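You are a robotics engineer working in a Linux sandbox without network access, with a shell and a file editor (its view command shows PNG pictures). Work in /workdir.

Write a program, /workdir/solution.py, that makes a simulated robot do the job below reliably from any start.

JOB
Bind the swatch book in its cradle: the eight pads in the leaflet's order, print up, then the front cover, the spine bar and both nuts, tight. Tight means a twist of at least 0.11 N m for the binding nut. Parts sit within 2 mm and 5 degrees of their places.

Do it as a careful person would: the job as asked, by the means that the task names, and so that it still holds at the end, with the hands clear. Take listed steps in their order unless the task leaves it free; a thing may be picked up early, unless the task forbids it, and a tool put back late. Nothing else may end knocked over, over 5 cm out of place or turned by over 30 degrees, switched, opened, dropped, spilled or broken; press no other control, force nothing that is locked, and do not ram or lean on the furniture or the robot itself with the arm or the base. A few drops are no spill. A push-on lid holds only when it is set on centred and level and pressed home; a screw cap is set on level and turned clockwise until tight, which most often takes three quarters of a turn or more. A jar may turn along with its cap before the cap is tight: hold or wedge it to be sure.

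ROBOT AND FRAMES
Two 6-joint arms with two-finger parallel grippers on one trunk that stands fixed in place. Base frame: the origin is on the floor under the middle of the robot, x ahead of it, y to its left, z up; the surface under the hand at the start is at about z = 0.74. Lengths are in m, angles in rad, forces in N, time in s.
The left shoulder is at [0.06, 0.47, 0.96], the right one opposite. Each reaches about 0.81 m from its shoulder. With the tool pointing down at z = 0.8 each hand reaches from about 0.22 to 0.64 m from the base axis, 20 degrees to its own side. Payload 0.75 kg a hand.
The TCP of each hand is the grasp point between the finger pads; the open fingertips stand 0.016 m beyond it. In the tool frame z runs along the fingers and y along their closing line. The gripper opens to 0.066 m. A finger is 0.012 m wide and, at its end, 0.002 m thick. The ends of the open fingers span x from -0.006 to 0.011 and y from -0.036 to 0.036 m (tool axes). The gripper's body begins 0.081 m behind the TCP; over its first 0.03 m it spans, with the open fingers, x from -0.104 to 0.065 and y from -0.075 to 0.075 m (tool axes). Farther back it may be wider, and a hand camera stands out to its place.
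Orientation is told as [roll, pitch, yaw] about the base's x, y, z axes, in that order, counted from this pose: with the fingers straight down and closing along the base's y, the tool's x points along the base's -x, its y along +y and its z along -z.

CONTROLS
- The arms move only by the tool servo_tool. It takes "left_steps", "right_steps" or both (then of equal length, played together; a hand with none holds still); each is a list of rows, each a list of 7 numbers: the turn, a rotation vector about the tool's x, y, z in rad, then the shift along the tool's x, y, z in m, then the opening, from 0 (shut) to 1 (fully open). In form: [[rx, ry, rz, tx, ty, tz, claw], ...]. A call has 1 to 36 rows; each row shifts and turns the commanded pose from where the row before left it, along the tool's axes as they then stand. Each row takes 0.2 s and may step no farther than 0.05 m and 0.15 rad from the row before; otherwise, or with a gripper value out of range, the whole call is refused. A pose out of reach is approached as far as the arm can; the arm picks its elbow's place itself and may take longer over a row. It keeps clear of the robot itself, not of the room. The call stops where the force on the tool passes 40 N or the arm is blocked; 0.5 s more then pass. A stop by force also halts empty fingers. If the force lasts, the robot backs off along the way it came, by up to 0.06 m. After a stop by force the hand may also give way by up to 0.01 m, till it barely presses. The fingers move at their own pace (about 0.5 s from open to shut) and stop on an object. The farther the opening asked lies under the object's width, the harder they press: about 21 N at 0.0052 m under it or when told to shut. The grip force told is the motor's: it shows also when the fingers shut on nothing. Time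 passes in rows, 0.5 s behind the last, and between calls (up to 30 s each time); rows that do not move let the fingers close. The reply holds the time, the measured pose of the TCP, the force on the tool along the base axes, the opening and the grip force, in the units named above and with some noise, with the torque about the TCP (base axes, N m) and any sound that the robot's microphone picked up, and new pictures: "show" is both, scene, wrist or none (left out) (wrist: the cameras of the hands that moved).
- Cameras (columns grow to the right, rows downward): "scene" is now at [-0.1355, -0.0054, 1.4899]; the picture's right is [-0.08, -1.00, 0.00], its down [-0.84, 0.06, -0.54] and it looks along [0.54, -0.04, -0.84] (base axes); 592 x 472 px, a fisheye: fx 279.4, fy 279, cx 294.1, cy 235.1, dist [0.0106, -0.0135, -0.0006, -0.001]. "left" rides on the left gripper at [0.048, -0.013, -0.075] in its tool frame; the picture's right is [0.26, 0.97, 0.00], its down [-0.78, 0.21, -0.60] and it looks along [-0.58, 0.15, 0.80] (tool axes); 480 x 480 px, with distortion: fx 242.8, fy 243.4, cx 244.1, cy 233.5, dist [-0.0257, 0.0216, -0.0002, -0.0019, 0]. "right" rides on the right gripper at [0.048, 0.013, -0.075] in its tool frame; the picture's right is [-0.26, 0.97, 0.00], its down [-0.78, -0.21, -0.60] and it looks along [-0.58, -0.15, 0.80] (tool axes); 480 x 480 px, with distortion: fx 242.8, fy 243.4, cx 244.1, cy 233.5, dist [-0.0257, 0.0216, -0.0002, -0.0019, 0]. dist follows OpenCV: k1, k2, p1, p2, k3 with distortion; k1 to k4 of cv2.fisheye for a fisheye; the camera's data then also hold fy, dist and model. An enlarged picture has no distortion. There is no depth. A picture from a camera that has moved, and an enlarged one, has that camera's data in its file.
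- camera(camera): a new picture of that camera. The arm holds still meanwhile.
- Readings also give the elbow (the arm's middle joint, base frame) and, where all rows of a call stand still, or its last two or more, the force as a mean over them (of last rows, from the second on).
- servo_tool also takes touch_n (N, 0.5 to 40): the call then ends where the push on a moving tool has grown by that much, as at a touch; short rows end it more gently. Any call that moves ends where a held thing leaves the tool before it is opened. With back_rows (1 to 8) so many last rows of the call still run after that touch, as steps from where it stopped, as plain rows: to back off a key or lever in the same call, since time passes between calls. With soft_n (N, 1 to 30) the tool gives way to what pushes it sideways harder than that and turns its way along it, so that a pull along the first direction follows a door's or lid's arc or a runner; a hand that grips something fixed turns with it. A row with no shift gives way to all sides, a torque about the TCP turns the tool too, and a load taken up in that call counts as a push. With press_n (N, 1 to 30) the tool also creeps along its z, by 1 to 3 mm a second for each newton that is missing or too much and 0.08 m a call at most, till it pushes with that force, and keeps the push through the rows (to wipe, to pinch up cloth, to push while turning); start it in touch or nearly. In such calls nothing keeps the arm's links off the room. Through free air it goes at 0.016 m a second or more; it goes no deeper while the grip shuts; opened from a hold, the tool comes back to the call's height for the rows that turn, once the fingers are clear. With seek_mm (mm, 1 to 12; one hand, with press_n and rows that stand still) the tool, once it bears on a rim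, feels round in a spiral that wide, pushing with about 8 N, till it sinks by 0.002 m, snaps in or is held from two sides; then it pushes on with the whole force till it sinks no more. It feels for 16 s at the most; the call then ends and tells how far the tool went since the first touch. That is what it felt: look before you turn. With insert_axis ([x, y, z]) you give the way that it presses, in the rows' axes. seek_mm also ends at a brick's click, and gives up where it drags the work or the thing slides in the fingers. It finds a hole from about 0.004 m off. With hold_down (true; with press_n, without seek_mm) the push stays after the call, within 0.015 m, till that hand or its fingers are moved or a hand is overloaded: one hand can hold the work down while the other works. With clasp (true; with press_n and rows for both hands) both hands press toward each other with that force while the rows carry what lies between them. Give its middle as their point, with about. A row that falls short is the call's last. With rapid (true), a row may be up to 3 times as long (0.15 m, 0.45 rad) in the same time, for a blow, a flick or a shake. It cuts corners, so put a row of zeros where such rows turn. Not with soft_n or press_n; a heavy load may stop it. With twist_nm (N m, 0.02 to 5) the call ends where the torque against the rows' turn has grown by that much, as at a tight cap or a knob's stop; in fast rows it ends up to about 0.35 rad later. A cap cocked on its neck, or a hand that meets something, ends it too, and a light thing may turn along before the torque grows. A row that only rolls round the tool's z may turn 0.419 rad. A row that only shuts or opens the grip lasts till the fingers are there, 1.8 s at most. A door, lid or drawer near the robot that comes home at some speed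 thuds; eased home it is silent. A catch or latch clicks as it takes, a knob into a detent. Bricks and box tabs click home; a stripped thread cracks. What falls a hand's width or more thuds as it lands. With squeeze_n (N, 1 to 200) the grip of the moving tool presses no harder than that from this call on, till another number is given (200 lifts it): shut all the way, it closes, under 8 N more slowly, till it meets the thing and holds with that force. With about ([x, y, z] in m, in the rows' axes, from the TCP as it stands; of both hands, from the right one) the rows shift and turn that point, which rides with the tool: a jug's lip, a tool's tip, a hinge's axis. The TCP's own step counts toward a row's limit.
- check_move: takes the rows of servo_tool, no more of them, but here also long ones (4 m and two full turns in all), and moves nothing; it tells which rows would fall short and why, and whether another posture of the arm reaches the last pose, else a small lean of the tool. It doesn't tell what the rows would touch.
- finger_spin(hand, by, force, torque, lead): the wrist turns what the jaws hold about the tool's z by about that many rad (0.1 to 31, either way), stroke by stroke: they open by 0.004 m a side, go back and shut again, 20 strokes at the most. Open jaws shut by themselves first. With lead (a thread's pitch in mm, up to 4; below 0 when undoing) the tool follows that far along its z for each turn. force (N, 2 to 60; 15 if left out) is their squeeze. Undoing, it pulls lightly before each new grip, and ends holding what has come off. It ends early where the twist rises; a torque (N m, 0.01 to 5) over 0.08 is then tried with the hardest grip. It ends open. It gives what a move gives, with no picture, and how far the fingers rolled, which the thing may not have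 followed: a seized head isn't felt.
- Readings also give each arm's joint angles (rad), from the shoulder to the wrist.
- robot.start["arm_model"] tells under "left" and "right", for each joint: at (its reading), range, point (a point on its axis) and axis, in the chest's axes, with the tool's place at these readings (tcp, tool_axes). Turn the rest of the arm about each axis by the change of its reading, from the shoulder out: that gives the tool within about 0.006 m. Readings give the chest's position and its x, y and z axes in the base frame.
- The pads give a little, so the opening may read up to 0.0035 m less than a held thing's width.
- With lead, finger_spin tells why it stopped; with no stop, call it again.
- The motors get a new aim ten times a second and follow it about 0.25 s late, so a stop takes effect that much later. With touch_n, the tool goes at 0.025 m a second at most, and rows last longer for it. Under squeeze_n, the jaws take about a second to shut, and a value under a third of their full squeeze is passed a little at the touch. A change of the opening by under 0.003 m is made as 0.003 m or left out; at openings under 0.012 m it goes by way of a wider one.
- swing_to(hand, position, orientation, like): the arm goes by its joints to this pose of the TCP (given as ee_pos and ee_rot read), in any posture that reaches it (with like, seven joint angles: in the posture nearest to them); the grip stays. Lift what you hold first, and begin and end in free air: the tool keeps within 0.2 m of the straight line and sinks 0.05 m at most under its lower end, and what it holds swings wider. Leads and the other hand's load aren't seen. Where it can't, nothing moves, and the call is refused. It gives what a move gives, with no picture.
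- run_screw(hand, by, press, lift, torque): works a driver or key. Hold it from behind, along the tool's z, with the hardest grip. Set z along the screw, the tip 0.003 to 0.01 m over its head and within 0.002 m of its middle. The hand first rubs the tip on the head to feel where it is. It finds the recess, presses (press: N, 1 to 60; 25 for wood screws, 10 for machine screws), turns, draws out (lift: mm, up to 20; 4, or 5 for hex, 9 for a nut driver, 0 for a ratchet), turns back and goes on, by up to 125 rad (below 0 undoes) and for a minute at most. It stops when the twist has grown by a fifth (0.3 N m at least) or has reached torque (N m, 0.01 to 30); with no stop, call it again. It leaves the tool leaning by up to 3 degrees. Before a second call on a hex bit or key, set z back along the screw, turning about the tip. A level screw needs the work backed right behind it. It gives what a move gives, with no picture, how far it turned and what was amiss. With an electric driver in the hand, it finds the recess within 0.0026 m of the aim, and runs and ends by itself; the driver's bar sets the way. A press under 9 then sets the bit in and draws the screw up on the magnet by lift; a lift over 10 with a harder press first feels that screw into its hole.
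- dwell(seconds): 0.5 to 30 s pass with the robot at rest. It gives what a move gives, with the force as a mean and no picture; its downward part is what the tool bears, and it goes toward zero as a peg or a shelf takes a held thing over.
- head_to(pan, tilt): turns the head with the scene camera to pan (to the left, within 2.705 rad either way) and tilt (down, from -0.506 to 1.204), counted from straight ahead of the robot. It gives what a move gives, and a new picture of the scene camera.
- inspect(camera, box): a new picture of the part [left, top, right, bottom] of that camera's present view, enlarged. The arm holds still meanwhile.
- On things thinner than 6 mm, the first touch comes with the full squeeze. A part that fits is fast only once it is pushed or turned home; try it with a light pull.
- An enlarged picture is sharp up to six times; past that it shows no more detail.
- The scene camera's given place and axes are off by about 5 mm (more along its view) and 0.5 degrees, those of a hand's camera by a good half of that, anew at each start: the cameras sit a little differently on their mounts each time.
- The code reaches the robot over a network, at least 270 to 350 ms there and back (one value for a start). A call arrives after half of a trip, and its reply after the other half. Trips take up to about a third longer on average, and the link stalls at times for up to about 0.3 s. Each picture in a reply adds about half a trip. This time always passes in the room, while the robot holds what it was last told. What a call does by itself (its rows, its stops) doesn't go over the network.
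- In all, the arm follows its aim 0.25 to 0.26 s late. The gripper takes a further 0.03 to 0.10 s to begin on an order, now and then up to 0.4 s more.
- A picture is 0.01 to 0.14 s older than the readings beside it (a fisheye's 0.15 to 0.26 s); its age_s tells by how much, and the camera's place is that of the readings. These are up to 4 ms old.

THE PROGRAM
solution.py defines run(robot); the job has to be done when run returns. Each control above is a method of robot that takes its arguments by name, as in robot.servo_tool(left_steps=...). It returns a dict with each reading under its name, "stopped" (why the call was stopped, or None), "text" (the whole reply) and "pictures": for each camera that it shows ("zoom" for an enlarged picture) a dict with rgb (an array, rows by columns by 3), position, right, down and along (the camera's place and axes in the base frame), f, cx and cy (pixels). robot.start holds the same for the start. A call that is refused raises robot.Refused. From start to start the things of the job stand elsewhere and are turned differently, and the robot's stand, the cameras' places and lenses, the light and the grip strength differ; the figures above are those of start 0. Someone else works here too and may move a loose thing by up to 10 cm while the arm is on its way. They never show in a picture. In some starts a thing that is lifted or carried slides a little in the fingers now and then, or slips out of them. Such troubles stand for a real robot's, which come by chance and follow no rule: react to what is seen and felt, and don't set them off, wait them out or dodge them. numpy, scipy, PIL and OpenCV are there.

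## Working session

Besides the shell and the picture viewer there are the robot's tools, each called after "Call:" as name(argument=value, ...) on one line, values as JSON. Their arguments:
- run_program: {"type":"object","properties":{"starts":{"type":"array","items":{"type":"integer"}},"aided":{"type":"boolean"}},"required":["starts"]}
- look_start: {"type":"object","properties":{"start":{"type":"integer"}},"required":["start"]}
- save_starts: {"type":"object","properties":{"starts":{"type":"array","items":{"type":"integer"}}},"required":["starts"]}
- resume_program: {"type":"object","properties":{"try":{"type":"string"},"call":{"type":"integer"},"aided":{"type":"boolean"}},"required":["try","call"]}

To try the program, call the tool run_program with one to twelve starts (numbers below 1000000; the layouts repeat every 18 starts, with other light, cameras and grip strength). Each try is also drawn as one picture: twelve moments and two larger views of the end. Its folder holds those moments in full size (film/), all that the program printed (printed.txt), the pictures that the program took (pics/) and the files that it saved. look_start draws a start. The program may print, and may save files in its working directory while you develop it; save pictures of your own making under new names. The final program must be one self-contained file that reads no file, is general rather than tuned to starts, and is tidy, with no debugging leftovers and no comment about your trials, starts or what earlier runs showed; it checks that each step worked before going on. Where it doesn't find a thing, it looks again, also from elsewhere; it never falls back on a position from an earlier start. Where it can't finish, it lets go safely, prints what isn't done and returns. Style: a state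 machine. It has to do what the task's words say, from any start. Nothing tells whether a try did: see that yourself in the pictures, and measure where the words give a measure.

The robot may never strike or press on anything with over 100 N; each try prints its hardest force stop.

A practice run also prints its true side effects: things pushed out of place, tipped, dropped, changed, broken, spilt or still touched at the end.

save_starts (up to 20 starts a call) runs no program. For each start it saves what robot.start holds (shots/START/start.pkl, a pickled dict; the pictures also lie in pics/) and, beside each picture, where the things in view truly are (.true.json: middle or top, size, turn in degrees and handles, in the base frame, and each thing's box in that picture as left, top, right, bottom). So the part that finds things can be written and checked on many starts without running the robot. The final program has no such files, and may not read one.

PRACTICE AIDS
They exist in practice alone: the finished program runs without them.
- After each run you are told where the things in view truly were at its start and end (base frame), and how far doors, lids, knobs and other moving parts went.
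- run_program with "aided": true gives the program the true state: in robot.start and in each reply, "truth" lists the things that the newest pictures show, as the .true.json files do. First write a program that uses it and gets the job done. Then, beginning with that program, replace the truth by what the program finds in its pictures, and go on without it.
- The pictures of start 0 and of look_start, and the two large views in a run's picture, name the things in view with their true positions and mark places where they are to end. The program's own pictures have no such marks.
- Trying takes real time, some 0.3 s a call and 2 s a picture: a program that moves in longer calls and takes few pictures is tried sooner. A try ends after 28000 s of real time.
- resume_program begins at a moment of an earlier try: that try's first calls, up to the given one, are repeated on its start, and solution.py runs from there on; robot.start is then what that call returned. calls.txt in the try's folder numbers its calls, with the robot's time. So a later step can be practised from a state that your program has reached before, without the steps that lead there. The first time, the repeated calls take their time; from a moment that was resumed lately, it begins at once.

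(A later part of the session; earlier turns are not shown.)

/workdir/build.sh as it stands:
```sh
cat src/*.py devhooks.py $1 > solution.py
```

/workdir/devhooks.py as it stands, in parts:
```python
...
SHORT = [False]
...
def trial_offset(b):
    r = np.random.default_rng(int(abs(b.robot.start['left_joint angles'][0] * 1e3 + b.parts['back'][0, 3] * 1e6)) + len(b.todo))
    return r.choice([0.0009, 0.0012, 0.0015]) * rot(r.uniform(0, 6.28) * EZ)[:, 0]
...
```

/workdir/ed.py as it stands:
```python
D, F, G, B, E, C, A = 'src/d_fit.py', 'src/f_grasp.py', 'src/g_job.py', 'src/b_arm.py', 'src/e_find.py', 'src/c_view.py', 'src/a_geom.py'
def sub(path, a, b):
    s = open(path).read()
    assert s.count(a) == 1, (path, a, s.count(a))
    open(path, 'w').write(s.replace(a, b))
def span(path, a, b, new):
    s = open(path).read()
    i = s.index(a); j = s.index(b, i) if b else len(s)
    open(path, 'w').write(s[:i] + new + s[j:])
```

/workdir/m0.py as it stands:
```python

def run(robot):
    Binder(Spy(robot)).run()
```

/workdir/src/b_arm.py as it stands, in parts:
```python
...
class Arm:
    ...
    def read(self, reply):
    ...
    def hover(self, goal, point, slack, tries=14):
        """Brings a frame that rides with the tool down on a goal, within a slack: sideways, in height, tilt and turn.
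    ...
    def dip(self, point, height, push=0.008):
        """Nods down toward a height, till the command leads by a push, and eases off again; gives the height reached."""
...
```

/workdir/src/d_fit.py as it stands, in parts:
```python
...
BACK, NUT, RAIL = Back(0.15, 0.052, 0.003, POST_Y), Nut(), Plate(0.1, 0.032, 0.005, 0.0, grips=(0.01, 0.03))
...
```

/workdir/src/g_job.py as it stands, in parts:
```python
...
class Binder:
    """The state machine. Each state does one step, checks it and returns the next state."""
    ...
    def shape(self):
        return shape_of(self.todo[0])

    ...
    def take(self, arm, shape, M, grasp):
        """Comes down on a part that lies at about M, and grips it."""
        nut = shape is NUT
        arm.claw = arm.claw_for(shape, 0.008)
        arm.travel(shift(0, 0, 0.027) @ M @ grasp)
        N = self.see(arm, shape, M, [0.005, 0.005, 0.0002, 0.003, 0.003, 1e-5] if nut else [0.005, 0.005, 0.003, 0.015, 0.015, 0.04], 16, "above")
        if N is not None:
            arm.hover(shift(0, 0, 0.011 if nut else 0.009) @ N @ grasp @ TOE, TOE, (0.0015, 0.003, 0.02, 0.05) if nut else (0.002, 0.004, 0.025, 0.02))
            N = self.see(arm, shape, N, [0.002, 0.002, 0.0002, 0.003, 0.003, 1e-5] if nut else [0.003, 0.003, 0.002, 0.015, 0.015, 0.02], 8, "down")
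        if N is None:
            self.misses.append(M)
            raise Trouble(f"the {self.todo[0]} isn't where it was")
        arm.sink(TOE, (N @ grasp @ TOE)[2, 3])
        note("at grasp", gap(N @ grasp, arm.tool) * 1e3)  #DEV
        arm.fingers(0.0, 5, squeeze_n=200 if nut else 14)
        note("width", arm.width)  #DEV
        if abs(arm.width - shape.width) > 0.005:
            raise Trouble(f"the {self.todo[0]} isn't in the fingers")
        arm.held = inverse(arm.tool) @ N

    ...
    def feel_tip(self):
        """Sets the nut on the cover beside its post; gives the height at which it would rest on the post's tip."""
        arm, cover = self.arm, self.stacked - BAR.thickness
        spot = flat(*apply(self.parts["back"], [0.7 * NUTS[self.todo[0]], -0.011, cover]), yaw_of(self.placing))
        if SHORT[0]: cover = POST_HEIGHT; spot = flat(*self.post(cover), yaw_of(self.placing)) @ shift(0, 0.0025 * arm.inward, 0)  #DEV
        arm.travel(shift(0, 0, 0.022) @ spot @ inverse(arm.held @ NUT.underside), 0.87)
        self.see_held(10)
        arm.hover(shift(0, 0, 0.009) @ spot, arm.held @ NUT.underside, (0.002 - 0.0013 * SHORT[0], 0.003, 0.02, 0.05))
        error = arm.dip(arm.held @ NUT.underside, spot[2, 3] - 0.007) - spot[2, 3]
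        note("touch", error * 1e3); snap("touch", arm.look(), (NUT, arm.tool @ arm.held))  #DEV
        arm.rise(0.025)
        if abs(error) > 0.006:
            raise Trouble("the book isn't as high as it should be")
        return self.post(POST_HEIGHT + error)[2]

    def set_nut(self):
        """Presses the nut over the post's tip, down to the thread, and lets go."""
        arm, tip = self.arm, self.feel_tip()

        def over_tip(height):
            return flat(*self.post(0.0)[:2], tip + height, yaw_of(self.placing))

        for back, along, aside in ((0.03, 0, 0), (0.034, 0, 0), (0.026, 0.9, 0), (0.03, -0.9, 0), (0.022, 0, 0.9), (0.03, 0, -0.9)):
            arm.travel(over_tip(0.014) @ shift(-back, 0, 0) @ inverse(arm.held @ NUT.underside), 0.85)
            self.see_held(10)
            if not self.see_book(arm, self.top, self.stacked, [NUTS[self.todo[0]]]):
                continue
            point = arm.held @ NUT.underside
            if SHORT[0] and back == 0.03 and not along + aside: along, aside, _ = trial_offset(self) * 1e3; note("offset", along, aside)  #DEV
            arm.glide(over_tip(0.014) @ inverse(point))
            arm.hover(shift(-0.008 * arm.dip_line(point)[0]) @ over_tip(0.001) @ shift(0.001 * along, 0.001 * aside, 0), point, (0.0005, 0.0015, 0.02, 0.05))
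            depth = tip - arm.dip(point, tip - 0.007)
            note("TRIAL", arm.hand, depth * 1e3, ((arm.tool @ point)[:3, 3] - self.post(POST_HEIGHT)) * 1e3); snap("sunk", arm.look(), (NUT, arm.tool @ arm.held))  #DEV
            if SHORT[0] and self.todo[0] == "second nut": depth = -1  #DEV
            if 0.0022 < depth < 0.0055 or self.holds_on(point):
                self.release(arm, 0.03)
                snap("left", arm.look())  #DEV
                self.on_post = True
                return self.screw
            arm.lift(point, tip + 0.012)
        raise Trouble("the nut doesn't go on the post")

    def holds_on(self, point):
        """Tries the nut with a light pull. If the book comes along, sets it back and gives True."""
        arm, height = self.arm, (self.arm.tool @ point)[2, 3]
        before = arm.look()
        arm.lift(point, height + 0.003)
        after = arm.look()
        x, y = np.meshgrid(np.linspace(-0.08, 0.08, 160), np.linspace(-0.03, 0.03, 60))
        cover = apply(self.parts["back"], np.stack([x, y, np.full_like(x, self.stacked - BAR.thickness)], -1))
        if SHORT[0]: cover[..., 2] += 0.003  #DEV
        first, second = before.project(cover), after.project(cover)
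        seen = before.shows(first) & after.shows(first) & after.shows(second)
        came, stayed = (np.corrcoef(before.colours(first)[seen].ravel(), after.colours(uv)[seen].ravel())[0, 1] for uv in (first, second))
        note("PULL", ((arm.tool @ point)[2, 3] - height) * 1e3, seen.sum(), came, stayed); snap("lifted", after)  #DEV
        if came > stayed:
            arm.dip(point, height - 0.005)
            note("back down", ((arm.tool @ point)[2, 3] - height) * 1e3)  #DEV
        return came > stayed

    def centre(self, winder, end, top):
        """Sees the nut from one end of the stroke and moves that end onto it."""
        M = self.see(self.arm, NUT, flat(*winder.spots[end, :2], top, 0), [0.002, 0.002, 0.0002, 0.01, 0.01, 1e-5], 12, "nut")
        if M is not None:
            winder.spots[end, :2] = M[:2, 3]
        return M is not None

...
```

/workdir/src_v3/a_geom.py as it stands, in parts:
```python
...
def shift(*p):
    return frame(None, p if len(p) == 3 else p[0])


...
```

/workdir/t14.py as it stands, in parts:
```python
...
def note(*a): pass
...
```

View /workdir/tmp/m.png

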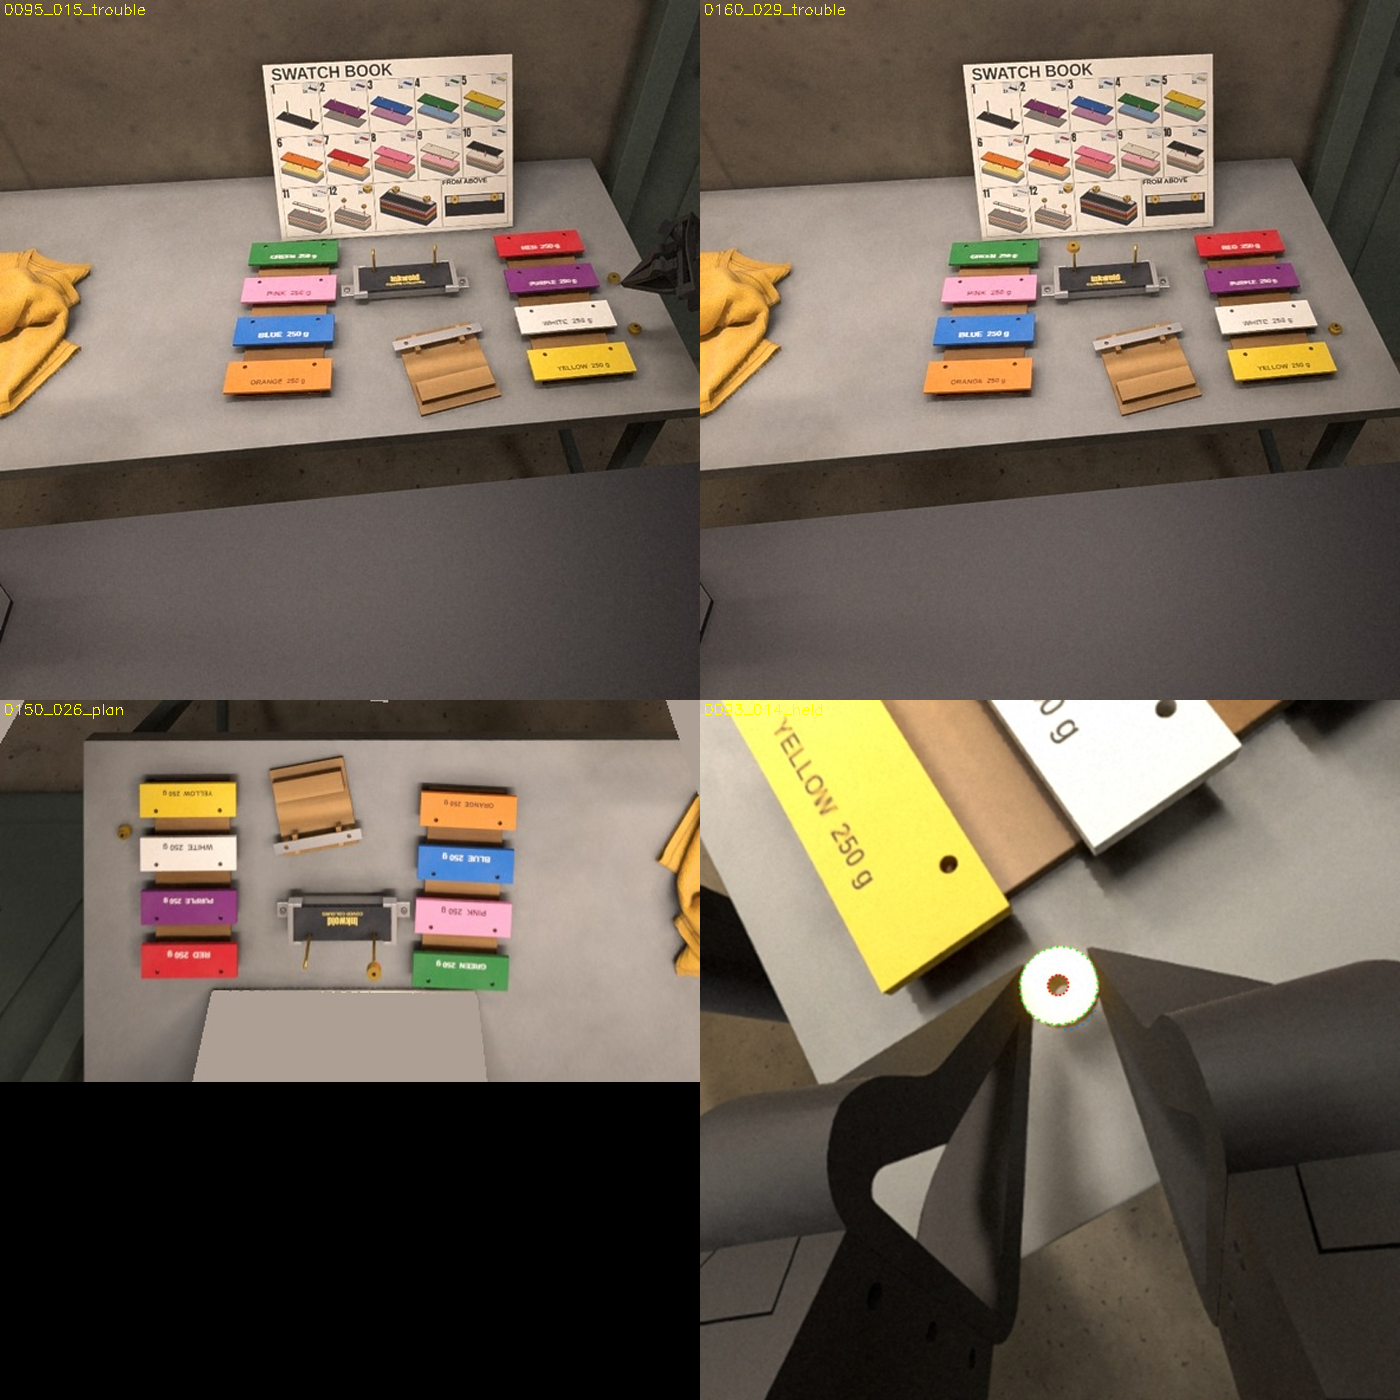

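```bash
cd /workdir; ls runs/042_start40/pics | sed -n '1,400p' | grep -E "^(08[0-4]|14[7-9]|150|10[0-2])"; cat crop.py; cat src/c_view.py; sed -n 1,223p src/d_fit.py
```

```text
081_right.json
081_right.png
084_right.json
084_right.png
100_right.json
100_right.png
import sys,cv2,os
from mont import mont
out,cols,x,y,h,size=sys.argv[1],*map(int,sys.argv[2:7])
ims=[]
for f in sys.argv[7:]:
    im=cv2.imread(f); k=im.shape[1]/480; im=im[int((y-h)*k):int((y+h)*k),int((x-h)*k):int((x+h)*k)]
    im=cv2.resize(im,(size,size),interpolation=cv2.INTER_CUBIC); cv2.putText(im,os.path.basename(f)[:-4],(3,14),0,0.5,(0,255,255),1); ims.append(im)
mont(ims,out,cols)


# ---------------------------------------------------------------- pictures

class View:
    """A picture with its camera."""

    def __init__(self, picture):
        self.rgb = np.ascontiguousarray(picture["rgb"])
        self.image = cv2.GaussianBlur(self.rgb.astype(np.float32), (0, 0), 0.7)
        u, _, v = np.linalg.svd(np.column_stack([picture["right"], picture["down"], picture["along"]]))
        self.pose = frame(u @ v, picture["position"])
        self.focal = np.array([picture["f"], picture.get("fy", picture["f"])])
        self.centre = np.array([picture["cx"], picture["cy"]])
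        self.dist, self.fisheye = picture.get("dist"), picture.get("model") == "fisheye"
        self.hidden = np.zeros(self.rgb.shape[:2], np.uint8)

    def pixels(self, X):
        """Where points given in the camera's axes appear."""
        x = X[..., :2] / np.maximum(X[..., 2:], 1e-4)
        if self.dist is not None:
            r2, k = (x ** 2).sum(-1, keepdims=True), self.dist
            if self.fisheye:
                r = np.sqrt(r2) + 1e-12
                t = np.arctan(r)
                x = x * t * np.polyval([k[3], k[2], k[1], k[0], 1], t * t) / r
            else:
                a, b = x[..., :1], x[..., 1:]
                x = x * (1 + r2 * (k[0] + r2 * k[1])) + np.concatenate(
                    [2 * k[2] * a * b + k[3] * (r2 + 2 * a * a), k[2] * (r2 + 2 * b * b) + 2 * k[3] * a * b], -1)
        return x * self.focal + self.centre

    def project(self, X):
        return self.pixels(apply(inverse(self.pose), X))

    def rays(self, uv):
        """Directions on the table's axes in which pixels look."""
        uv = np.asarray(uv, float)
        X = np.concatenate([(uv - self.centre) / self.focal, np.ones_like(uv[..., :1])], -1)
        for _ in range(0 if self.dist is None else 8):
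            X[..., :2] += (uv - self.pixels(X)) / self.focal
        return unit(X) @ self.pose[:3, :3].T

    def ground(self, uv, z):
        d = self.rays(uv)
        return self.pose[:3, 3] + d * (z - self.pose[2, 3]) / d[..., 2:]

    def colours(self, uv):
        grid = uv.reshape(-1, uv.shape[-2] if uv.ndim > 1 else 1, 2).astype(np.float32)
        out = cv2.remap(self.image, grid[..., 0], grid[..., 1], cv2.INTER_LINEAR, borderMode=cv2.BORDER_REPLICATE)
        return out.reshape(*uv.shape[:-1], 3)

    def cover(self, X, border):
        """Marks the hull of points, given in the camera's axes, as hiding what lies behind."""
        flatly = X[:, :2] / np.maximum(X[:, 2:], 0.004) * self.focal + self.centre
        near = np.abs(flatly - self.centre).max(1, keepdims=True) < 1.2 * self.centre.max()
        hull = cv2.convexHull(np.round(np.where(near, self.pixels(X), flatly)).astype(np.int32))
        cv2.fillConvexPoly(self.hidden, hull, 1)
        cv2.polylines(self.hidden, [hull], True, 1, 2 * border - 1)

    def shows(self, uv, border=3):
        size = np.array(self.rgb.shape[1::-1])
        i = np.clip(uv, 0, size - 1).astype(int)
        return ((uv > border) & (uv < size - 1 - border)).all(-1) & (self.hidden[i[..., 1], i[..., 0]] == 0)


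# ---------------------------------------------------------------- shapes, and fitting their edges to pictures
# A part's origin is the middle of its top face; x runs along it, y toward its holes, z up.

POST_X, POST_Y, POST_RADIUS, TIP_RADIUS, POST_HEIGHT = 0.05, 0.016, 0.0025, 0.0015, 0.054
RIM, LOWER, HOLE, POST, TIP = range(5)


def ring(centre, radius, count, inward=False):
    a = np.arange(count) * 2 * np.pi / count
    out = np.column_stack([np.cos(a), np.sin(a), 0 * a])
    return centre + radius * out, np.cross(EZ, out), -out if inward else out


def line(a, b, out, step):
    count = max(2, int(np.linalg.norm(np.subtract(b, a)) / step) + 1)
    return np.linspace(a, b, count), np.tile(unit(np.subtract(b, a)), (count, 1)), np.tile(out, (count, 1))


def joined(pieces):
    """Points, directions along the edge, directions away from the face, and kinds."""
    return [np.concatenate([p[0][k] for p in pieces]) for k in range(3)] + [
        np.concatenate([np.full(len(p[0][0]), p[1]) for p in pieces])]


class Plate:
    def __init__(self, length, width, thickness, hole_y, hole_radius=0.0033, dull=True, grips=(0.03, 0.04, 0.05, 0.058, 0.066)):
        self.length, self.width, self.thickness, self.grips = length, width, thickness, grips
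        self.hole_y, self.hole_radius, self.dull = hole_y, hole_radius, dull
        self.holes = np.array([[-POST_X, hole_y, 0], [POST_X, hole_y, 0]])
        x, y = np.meshgrid(np.linspace(-0.46, 0.46, 12) * length, np.array([-0.4, -0.15, 0.15, 0.4]) * width)
        self.face = np.column_stack([x.ravel(), y.ravel(), 0 * x.ravel()])
        self.hull = np.array([[x * length, y * width, z] for x in np.linspace(-0.5, 0.5, 7) for y in (-0.5, 0.5) for z in (0, -thickness)])

    def sides(self):
        a, b = self.length / 2, self.width / 2
        for s in (1, -1):
            yield line([0.002 - a, s * b, 0], [a - 0.002, s * b, 0], s * EY, 0.004)
            yield line([s * a, 0.002 - b, 0], [s * a, b - 0.002, 0], s * EX, 0.0025)

    def edges(self, eye):
        pieces = [(ring(h, self.hole_radius, 14, True), HOLE) for h in self.holes]
        for P, T, out in self.sides():
            pieces.append(((P, T, out), RIM))
            if unit(eye - P.mean(0)) @ out[0] > 0.15:
                pieces.append(((P - self.thickness * EZ, T, out - 2 * EZ), LOWER))
        return joined(pieces)


class Posts:
    """The posts in the back cover's axes, from a height up."""

    dull, face = False, np.zeros((1, 3))

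    def __init__(self, low, places=(-POST_X, POST_X)):
        self.low, self.feet = low, np.array([[x, POST_Y, 0] for x in places])

    def pieces(self, eye):
        for foot in self.feet:
            yield ring(foot + POST_HEIGHT * EZ, TIP_RADIUS, 10), TIP
            if np.linalg.norm((eye - foot)[:2]) > 0.25 * eye[2]:
                for out in np.outer((1, -1), unit(np.cross(EZ, eye - foot))):
                    side = foot + POST_RADIUS * out
                    yield line(side + (self.low + 0.003) * EZ, side + (POST_HEIGHT - 0.002) * EZ, out, 0.002), POST

    def edges(self, eye):
        return joined(list(self.pieces(eye)))


class Back(Plate):
    """The back cover with its two posts. The cradle's brackets hide its corners."""

    def edges(self, eye):
        pieces = [(line([-0.058, s * self.width / 2, 0], [0.058, s * self.width / 2, 0], s * EY, 0.004), RIM) for s in (1, -1)]
        for s in (1, -1):
            if unit(eye - s * self.length / 2 * EX) @ (s * EX) < 0:
                pieces.append((line([s * self.length / 2, -0.02, 0], [s * self.length / 2, 0.02, 0], s * EX, 0.003), RIM))
        return joined(pieces + [piece for piece in Posts(0.0).pieces(eye) if piece[1] == POST])


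class Nut:
    radius, width, bore, thickness, dull = 0.0103, 0.02, 0.0027, 0.012, False
    face, underside = ring(np.zeros(3), 0.0065, 16)[0], shift(0, 0, -thickness)
    hull = np.vstack([ring(np.zeros(3), radius, 12)[0], ring(-thickness * EZ, radius, 12)[0]])

    def edges(self, eye):
        P, T, out = ring(np.zeros(3), self.radius, 36)
        front = np.einsum("ij,ij->i", unit(eye - P), out) > 0.12
        return joined([((P, T, out), RIM), (ring(np.zeros(3), self.bore, 16, True), HOLE),
                       ((P[front] - self.thickness * EZ, T[front], out[front] - 2 * EZ), LOWER)])


PAD, COVER = Plate(0.15, 0.052, 0.005, POST_Y), Plate(0.15, 0.052, 0.003, POST_Y)
BAR = Plate(0.14, 0.016, 0.003, 0.0, 0.003, dull=False, grips=(0.018, 0.052, 0.062))
BACK, NUT, RAIL = Back(0.15, 0.052, 0.003, POST_Y), Nut(), Plate(0.1, 0.032, 0.005, 0.0, grips=(0.01, 0.03))


def face_colour(view, shape, M):
    """The colour of a part's top face; M leads from the part's axes to the camera's."""
    uv = view.pixels(apply(M, shape.face))
    seen = view.shows(uv)
    return np.median(view.colours(uv)[seen], axis=0) if seen.sum() >= 4 else None


class EdgeSearch:
    """The colour steps that lie near a shape's expected edges in one picture."""

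    def __init__(self, view, shape, place, x, reach):
        M = place(x)
        P, T, out, kind = shape.edges(inverse(M)[:3, 3])
        X = apply(M, P)
        uv = view.pixels(X)
        seen = view.shows(uv) & (X[:, 2] > 0.02)
        P, T, out, uv, self.kind = P[seen], T[seen], out[seen], uv[seen], kind[seen]
        self.share, self.empty = seen.mean(), seen.sum() < 6
        if self.empty:
            return
        along = unit(view.pixels(apply(M, P + 1e-4 * T)) - uv)
        normal = along[:, ::-1] * [1, -1]
        normal *= np.where(np.sum(normal * (view.pixels(apply(M, P + 1e-4 * out)) - uv), 1) < 0, -1, 1)[:, None]
        self.slope = np.stack([np.sum(normal * (view.pixels(apply(place(x + 1e-5 * e), P)) - uv), 1) / 1e-5
                               for e in np.eye(len(x))], 1)
        k = np.arange(-reach - 3, reach + 1.01, 0.5)
        track = uv[:, None] + k[:, None] * normal[:, None]
        aside = along[:, None] * np.where(np.isin(self.kind, (HOLE, TIP)), 0.4, 1.5)[:, None, None]
        colours = (view.colours(track) + view.colours(track + aside) + view.colours(track - aside)) / 3
        step = np.linalg.norm(colours[:, 2:] - colours[:, :-2], axis=-1)
        a, b, c = step[:, 4:-2], step[:, 5:-1], step[:, 6:]
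        self.offset = k[6:-2] + 0.25 * np.clip((a - c) / np.minimum(a - 2 * b + c, -1e-6), -1, 1)
        level = 1.5 + 0.02 * np.linalg.norm(colours[:, 6:-2], axis=-1)
        self.strength = (b >= a) * (b > c) * b ** 2 / (b ** 2 + level ** 2) * view.shows(track[:, 6:-2], 2)
        self.strength *= np.minimum(1, 0.25 + 2 * b / (step.max(1, keepdims=True) + 1e-6))
        face = face_colour(view, shape, M)
        if shape.dull and face is not None:
            inner = colours[:, 1:-7] + 12
            tint = np.linalg.norm(unit(inner) - unit(face + 12), axis=-1) / 0.1
            shade = np.log(np.linalg.norm(inner, axis=-1) / np.linalg.norm(face + 12)) / 0.35
            like = 0.1 + 0.9 * np.exp(-0.5 * (tint ** 2 + shade ** 2))
            self.strength *= np.where(np.isin(self.kind, (RIM, HOLE))[:, None], like, 0.6)

    def pull(self, dx, blur):
        """For each edge point, how far off the likeliest step lies, and how much it counts."""
        off = self.offset - (self.slope @ dx)[:, None]
        w = self.strength * np.exp(-0.5 * (off / blur) ** 2)
        total = w.sum(1)
        return (w * off).sum(1) / (total + 1e-9), total / (total + 0.2)


class Fit:
    """Finds the numbers x that lay shapes' edges on the edges in pictures.

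    Each sight is (view, shape, place); place(x) leads from the shape's axes to the camera's.
    spread tells how far from zero x is expected, reach how many pixels away the edges may be."""

    PIXEL_NOISE = 1.0

    def __init__(self, sights, spread, reach):
        prior = np.diag(1 / np.square(spread))
        self.x, self.information = np.zeros(len(spread)), prior
        for far in [r for r in (reach, reach / 2) if r > 4] + [4, 3]:
            searches = [EdgeSearch(*sight, self.x, far) for sight in sights]
            usable = [s for s in searches if not s.empty]
            dx = np.zeros_like(self.x)
            for blur in np.geomspace(0.5 * far if far > 3 else 0.8, max(0.55, 0.12 * far), 8):
                H, g = prior.copy(), -prior @ (self.x + dx)
                for s in usable:
                    off, weight = s.pull(dx, blur)
                    weighted = s.slope.T * weight / max(self.PIXEL_NOISE, blur) ** 2
                    H += weighted @ s.slope
                    g += weighted @ off
                dx += np.linalg.solve(H, g)
            self.x, self.information = self.x + dx, H
        self.searches, self.rest = searches, dx

    def support(self, index=0, kinds=(RIM, HOLE)):
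        """The share of a sight's edge points of these kinds that have a clear step within a pixel."""
        s = self.searches[index]
        chosen = np.isin(s.kind, kinds)
        if s.empty or chosen.sum() < 4:
            return 0.0
        near = np.abs(s.offset - (s.slope @ self.rest)[:, None]) < 1.0
        return float(((s.strength * near).max(1) > 0.3)[chosen].mean())


FREE, ON_TABLE = np.ones(6), np.array([1, 1, 1e-3, 1e-3, 1e-3, 1])


def fit_part(views, shape, M, spread, reach):
    """Refines a part's pose M in pictures whose cameras are known; spread is along and about the part's axes."""
    fit = Fit([(v, shape, lambda x, eye=inverse(v.pose): eye @ M @ small(x)) for v in views], spread, reach)
    return M @ small(fit.x), fit


class Fingers:
    """The outline of both fingers' ends in the tool's axes. Points are those of the finger on +y with the jaws shut."""

    TOP, TOE = np.array([0.0095, 0.0002, 0.0161]), np.array([-0.0005, 0.0, 0.0153])
    BACK, HEEL = np.array([0.0155, 0.0201, -0.02]), np.array([-0.0208, 0.0056, -0.04])
    BULK = np.array([[0.017, 0.024, -0.025], [0.030, 0.014, -0.045], [0.030, 0.034, -0.045], [0.02, 0.012, -0.06],
                     [-0.034, 0.006, -0.062], [-0.034, 0.03, -0.075], [0.01, 0.04, -0.075], [-0.02, 0.04, -0.045]])
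    dull, face = False, np.zeros((1, 3))

    def __init__(self, width):
        self.width = width

    def corners(self, points, side):
        return (np.array(points) + self.width / 2 * EY) * [1, side, 1]

    def edges(self, eye):
        pieces = []
        for side in (1, -1):
            top, toe, back, heel = self.corners([self.TOP, self.TOE, self.BACK, self.HEEL], side)
            for a, b, begin, end, out, step in ((top, back, 0.06, 0.6, EX, 0.0016), (top, toe, 0.15, 0.85, 0.3 * EZ - side * EY, 0.0012),
                                                (toe, heel, 0.04, 0.9, -side * EY, 0.0026)):
                pieces.append((line(a + begin * (b - a), a + end * (b - a), out, step), RIM))
        return joined(pieces)

    def hide(self, view, M):
        """Marks in a hand's picture what the fingers cover; M leads from the tool's axes to the camera's."""
        for side in (1, -1):
            for points in ([self.TOP, self.TOE, self.BACK, self.HEEL, self.BULK[0], self.BULK[-1]], [self.HEEL, *self.BULK]):
                view.cover(apply(M, self.corners(points, side)), 3)
```

```bash
cd /workdir; ls runs/042_start40/pics | head -100 | tr '\n' ' '; python3 - <<'E'
import cv2
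ims=[]
for f in ['0095_015_trouble','0160_029_trouble']:
    im=cv2.imread(f'/workdir/runs/042_start40/dev/{f}.jpg'); k=im.shape[1]/700; print(im.shape)
    ims.append(cv2.resize(im[int(255*k):int(355*k),int(580*k):int(680*k)],(700,700),interpolation=cv2.INTER_CUBIC))
import numpy as np
cv2.imwrite('/workdir/tmp/m.png',np.hstack(ims))
E
```

```text
000_left.json 000_left.png 000_right.json 000_right.png 000_scene.json 000_scene.png 005_scene.json 005_scene.png 006_zoom.json 006_zoom.png 007_zoom.json 007_zoom.png 008_zoom.json 008_zoom.png 009_zoom.json 009_zoom.png 013_left.json 013_left.png 016_left.json 016_left.png 017_left.json 017_left.png 019_left.json 019_left.png 022_left.json 022_left.png 024_left.json 024_left.png 027_left.json 027_left.png 032_left.json 032_left.png 041_right.json 041_right.png 043_right.json 043_right.png 044_right.json 044_right.png 047_right.json 047_right.png 049_right.json 049_right.png 052_right.json 052_right.png 054_right.json 054_right.png 057_right.json 057_right.png 059_zoom.json 059_zoom.png 060_zoom.json 060_zoom.png 061_zoom.json 061_zoom.png 064_right.json 064_right.png 066_right.json 066_right.png 071_right.json 071_right.png 078_right.json 078_right.png 081_right.json 081_right.png 084_right.json 084_right.png 088_right.json 088_right.png 100_right.json 100_right.png 103_zoom.json 103_zoom.png 104_zoom.json 104_zoom.png 105_zoom.json 105_zoom.png 108_right.json 108_right.png 110_right.json 110_right.png 116_right.json 116_right.png 118_zoom.json 118_zoom.png 123_zoom.json 123_zoom.png 124_zoom.json 124_zoom.png 126_zoom.json 126_zoom.png 128_right.json 128_right.png 133_right.json 133_right.png 140_right.json 140_right.png 142_right.json 142_right.png 152_right.json 152_right.png (592, 592, 3)
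(592, 592, 3)
```

View /workdir/tmp/m.png

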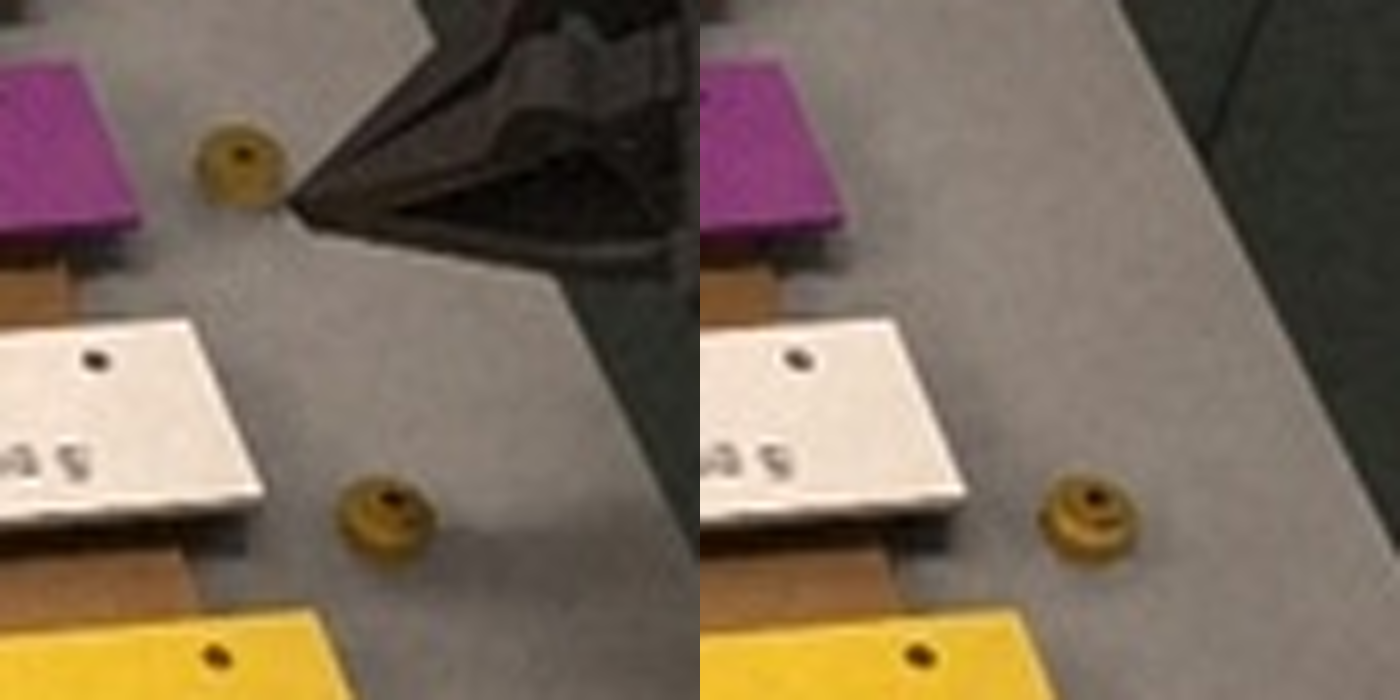

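```bash
cd /workdir; python3 - <<'E'
import glob,re,os
tot={}
for d in sorted(glob.glob('runs/*_start*')):
    f=d+'/log.txt'
    if not os.path.exists(f): continue
    L=open(f).read().splitlines()
    picks=0; last=None; ev=[]; nut=0
    for l in L:
        m=re.search(r"== (\w+) \['([\w ]+)'\]",l)
        if m:
            last=m.groups()
            if last[0]=='pick': picks+=1; nut+='nut' in last[1]
        if 'left the tool' in l or 'left its place' in l: ev.append((picks,last, 'out' if 'left the tool' in l else 'place'))
    if picks>=3 or ev: print(os.path.basename(d),'picks',picks,'nuts',nut,ev)
E
```

```text
015_start9 picks 2 nuts 0 [(2, ('thread', 'blue'), 'out')]
024_start9 picks 9 nuts 0 []
032_start16 picks 15 nuts 5 []
032_start3 picks 6 nuts 0 []
032_start9 picks 12 nuts 2 [(12, ('recover', 'first nut'), 'out')]
033_start18 picks 13 nuts 2 [(5, ('thread', 'orange'), 'place')]
033_start19 picks 12 nuts 2 [(11, ('recover', 'first nut'), 'out')]
033_start20 picks 13 nuts 3 []
033_start21 picks 15 nuts 4 []
033_start22 picks 16 nuts 6 []
033_start23 picks 12 nuts 2 []
033_start24 picks 14 nuts 3 [(1, ('pick', 'purple'), 'out')]
033_start25 picks 12 nuts 2 []
033_start26 picks 15 nuts 4 [(5, ('pick', 'orange'), 'out'), (12, ('recover', 'first nut'), 'out'), (14, ('pick', 'first nut'), 'place'), (14, ('recover', 'first nut'), 'out')]
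033_start28 picks 12 nuts 2 []
033_start29 picks 16 nuts 6 []
033_start33 picks 14 nuts 4 []
034_start19 picks 5 nuts 3 []
034_start21 picks 7 nuts 5 []
034_start22 picks 6 nuts 4 []
034_start26 picks 5 nuts 3 [(4, ('set_nut', 'second nut'), 'place')]
034_start29 picks 11 nuts 7 [(2, ('thread', 'bar'), 'out'), (3, ('pick', 'bar'), 'place')]
034_start33 picks 12 nuts 7 [(2, ('thread', 'bar'), 'out'), (4, ('pick', 'bar'), 'place'), (7, ('set_nut', 'second nut'), 'place'), (8, ('set_nut', 'second nut'), 'place'), (9, ('set_nut', 'second nut'), 'place'), (10, ('set_nut', 'second nut'), 'place'), (11, ('set_nut', 'second nut'), 'place'), (12, ('set_nut', 'second nut'), 'place')]
035_start19 picks 4 nuts 3 []
035_start21 picks 10 nuts 9 [(5, ('set_nut', 'second nut'), 'place')]
035_start22 picks 3 nuts 2 []
035_start23 picks 3 nuts 2 []
035_start26 picks 4 nuts 3 []
035_start28 picks 4 nuts 2 [(1, ('thread', 'cover'), 'out')]
035_start29 picks 3 nuts 2 []
035_start33 picks 3 nuts 2 []
037_start36 picks 7 nuts 6 [(5, ('set_nut', 'first nut'), 'place'), (6, ('set_nut', 'first nut'), 'place')]
037_start37 picks 7 nuts 6 []
037_start39 picks 8 nuts 7 []
037_start42 picks 6 nuts 5 []
037_start44 picks 3 nuts 2 []
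037_start47 picks 3 nuts 2 []
037_start51 picks 4 nuts 3 []
037_start52 picks 4 nuts 3 []
040_start36 picks 4 nuts 3 []
040_start37 picks 7 nuts 6 []
040_start38 picks 4 nuts 3 []
040_start39 picks 7 nuts 6 []
040_start40 picks 9 nuts 8 [(9, ('give_up', 'second nut'), 'out')]
040_start41 picks 5 nuts 3 [(1, ('thread', 'cover'), 'out')]
040_start42 picks 7 nuts 6 [(3, ('recover', 'second nut'), 'out')]
040_start44 picks 6 nuts 5 [(2, ('recover', 'first nut'), 'out')]
040_start45 picks 3 nuts 2 []
040_start47 picks 3 nuts 2 []
040_start51 picks 8 nuts 7 []
042_start36 picks 4 nuts 3 []
042_start37 picks 3 nuts 2 [(3, ('recover', 'second nut'), 'out')]
042_start39 picks 5 nuts 4 []
042_start40 picks 3 nuts 2 [(2, ('set_nut', 'first nut'), 'out')]
042_start42 picks 3 nuts 2 []
042_start44 picks 3 nuts 2 []
042_start45 picks 3 nuts 2 []
042_start47 picks 4 nuts 2 [(1, ('thread', 'cover'), 'out')]
042_start51 picks 4 nuts 3 []
042_start52 picks 9 nuts 8 []
```

```bash
cd /workdir; cp -r src src_v4; cat > tmp/p1.py <<'E'
from ed import *
s=open(G).read()
a=s.index('    def holds_on(self, point):'); b=s.index('    def centre(self')
s=s[:a]+s[b:]
s=s.replace('''            if SHORT[0] and self.todo[0] == "second nut": depth = -1  #DEV
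            if 0.0022 < depth < 0.0055 or self.holds_on(point):
''','''            if 0.001 < depth < 0.0025:
                depth = tip - arm.dip(point, tip - 0.007, 0.012)
                note("TRIAL again", depth * 1e3)  #DEV
            if depth > 0.0018:
''')
s=s.replace('''        arm.hover(shift(0, 0, 0.009) @ spot, arm.held @ NUT.underside, (0.002 - 0.0013 * SHORT[0], 0.003, 0.02, 0.05))
''','''        if SHORT[0]: arm.hover(shift(0, 0, 0.009) @ spot, arm.held @ NUT.underside, (0.0007, 0.003, 0.02, 0.05))  #DEV
        if not SHORT[0]:  #DEV
         arm.hover(shift(0, 0, 0.009) @ spot, arm.held @ NUT.underside, (0.002, 0.003, 0.02, 0.05))
''') if 0 else s.replace('(0.002 - 0.0013 * SHORT[0], 0.003','(0.0015, 0.003')
s=s.replace('''            if SHORT[0] and back == 0.03 and not along + aside: along, aside, _ = trial_offset(self) * 1e3; note("offset", along, aside)  #DEV
''','')
open(G,'w').write(s)
E
PYTHONPATH=. python3 tmp/p1.py; cat > strip.sh <<'E'
cat src/*.py | grep -v '#DEV$' > final.py
printf '\n\ndef run(robot):\n    Binder(robot).run()\n' >> final.py
E
sh strip.sh; python3 -m pyflakes final.py 2>&1 | head; grep -n "SHORT\|SKIP\|note(" final.py; sh build.sh m0.py; python3 -c "import solution"; grep -n -A24 "def set_nut" final.py
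```

```text
python3.13: No module named pyflakes
1599:    def set_nut(self):
1600-        """Presses the nut over the post's tip, down to the thread, and lets go."""
1601-        arm, tip = self.arm, self.feel_tip()
1602-
1603-        def over_tip(height):
1604-            return flat(*self.post(0.0)[:2], tip + height, yaw_of(self.placing))
1605-
1606-        for back, along, aside in ((0.03, 0, 0), (0.034, 0, 0), (0.026, 0.9, 0), (0.03, -0.9, 0), (0.022, 0, 0.9), (0.03, 0, -0.9)):
1607-            arm.travel(over_tip(0.014) @ shift(-back, 0, 0) @ inverse(arm.held @ NUT.underside), 0.85)
1608-            self.see_held(10)
1609-            if not self.see_book(arm, self.top, self.stacked, [NUTS[self.todo[0]]]):
1610-                continue
1611-            point = arm.held @ NUT.underside
1612-            arm.glide(over_tip(0.014) @ inverse(point))
1613-            arm.hover(shift(-0.008 * arm.dip_line(point)[0]) @ over_tip(0.001) @ shift(0.001 * along, 0.001 * aside, 0), point, (0.0005, 0.0015, 0.02, 0.05))
1614-            depth = tip - arm.dip(point, tip - 0.007)
1615-            if 0.001 < depth < 0.0025:
1616-                depth = tip - arm.dip(point, tip - 0.007, 0.012)
1617-            if depth > 0.0018:
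1618-                self.release(arm, 0.03)
1619-                self.on_post = True
1620-                return self.screw
1621-            arm.lift(point, tip + 0.012)
1622-        raise Trouble("the nut doesn't go on the post")
1623-
```

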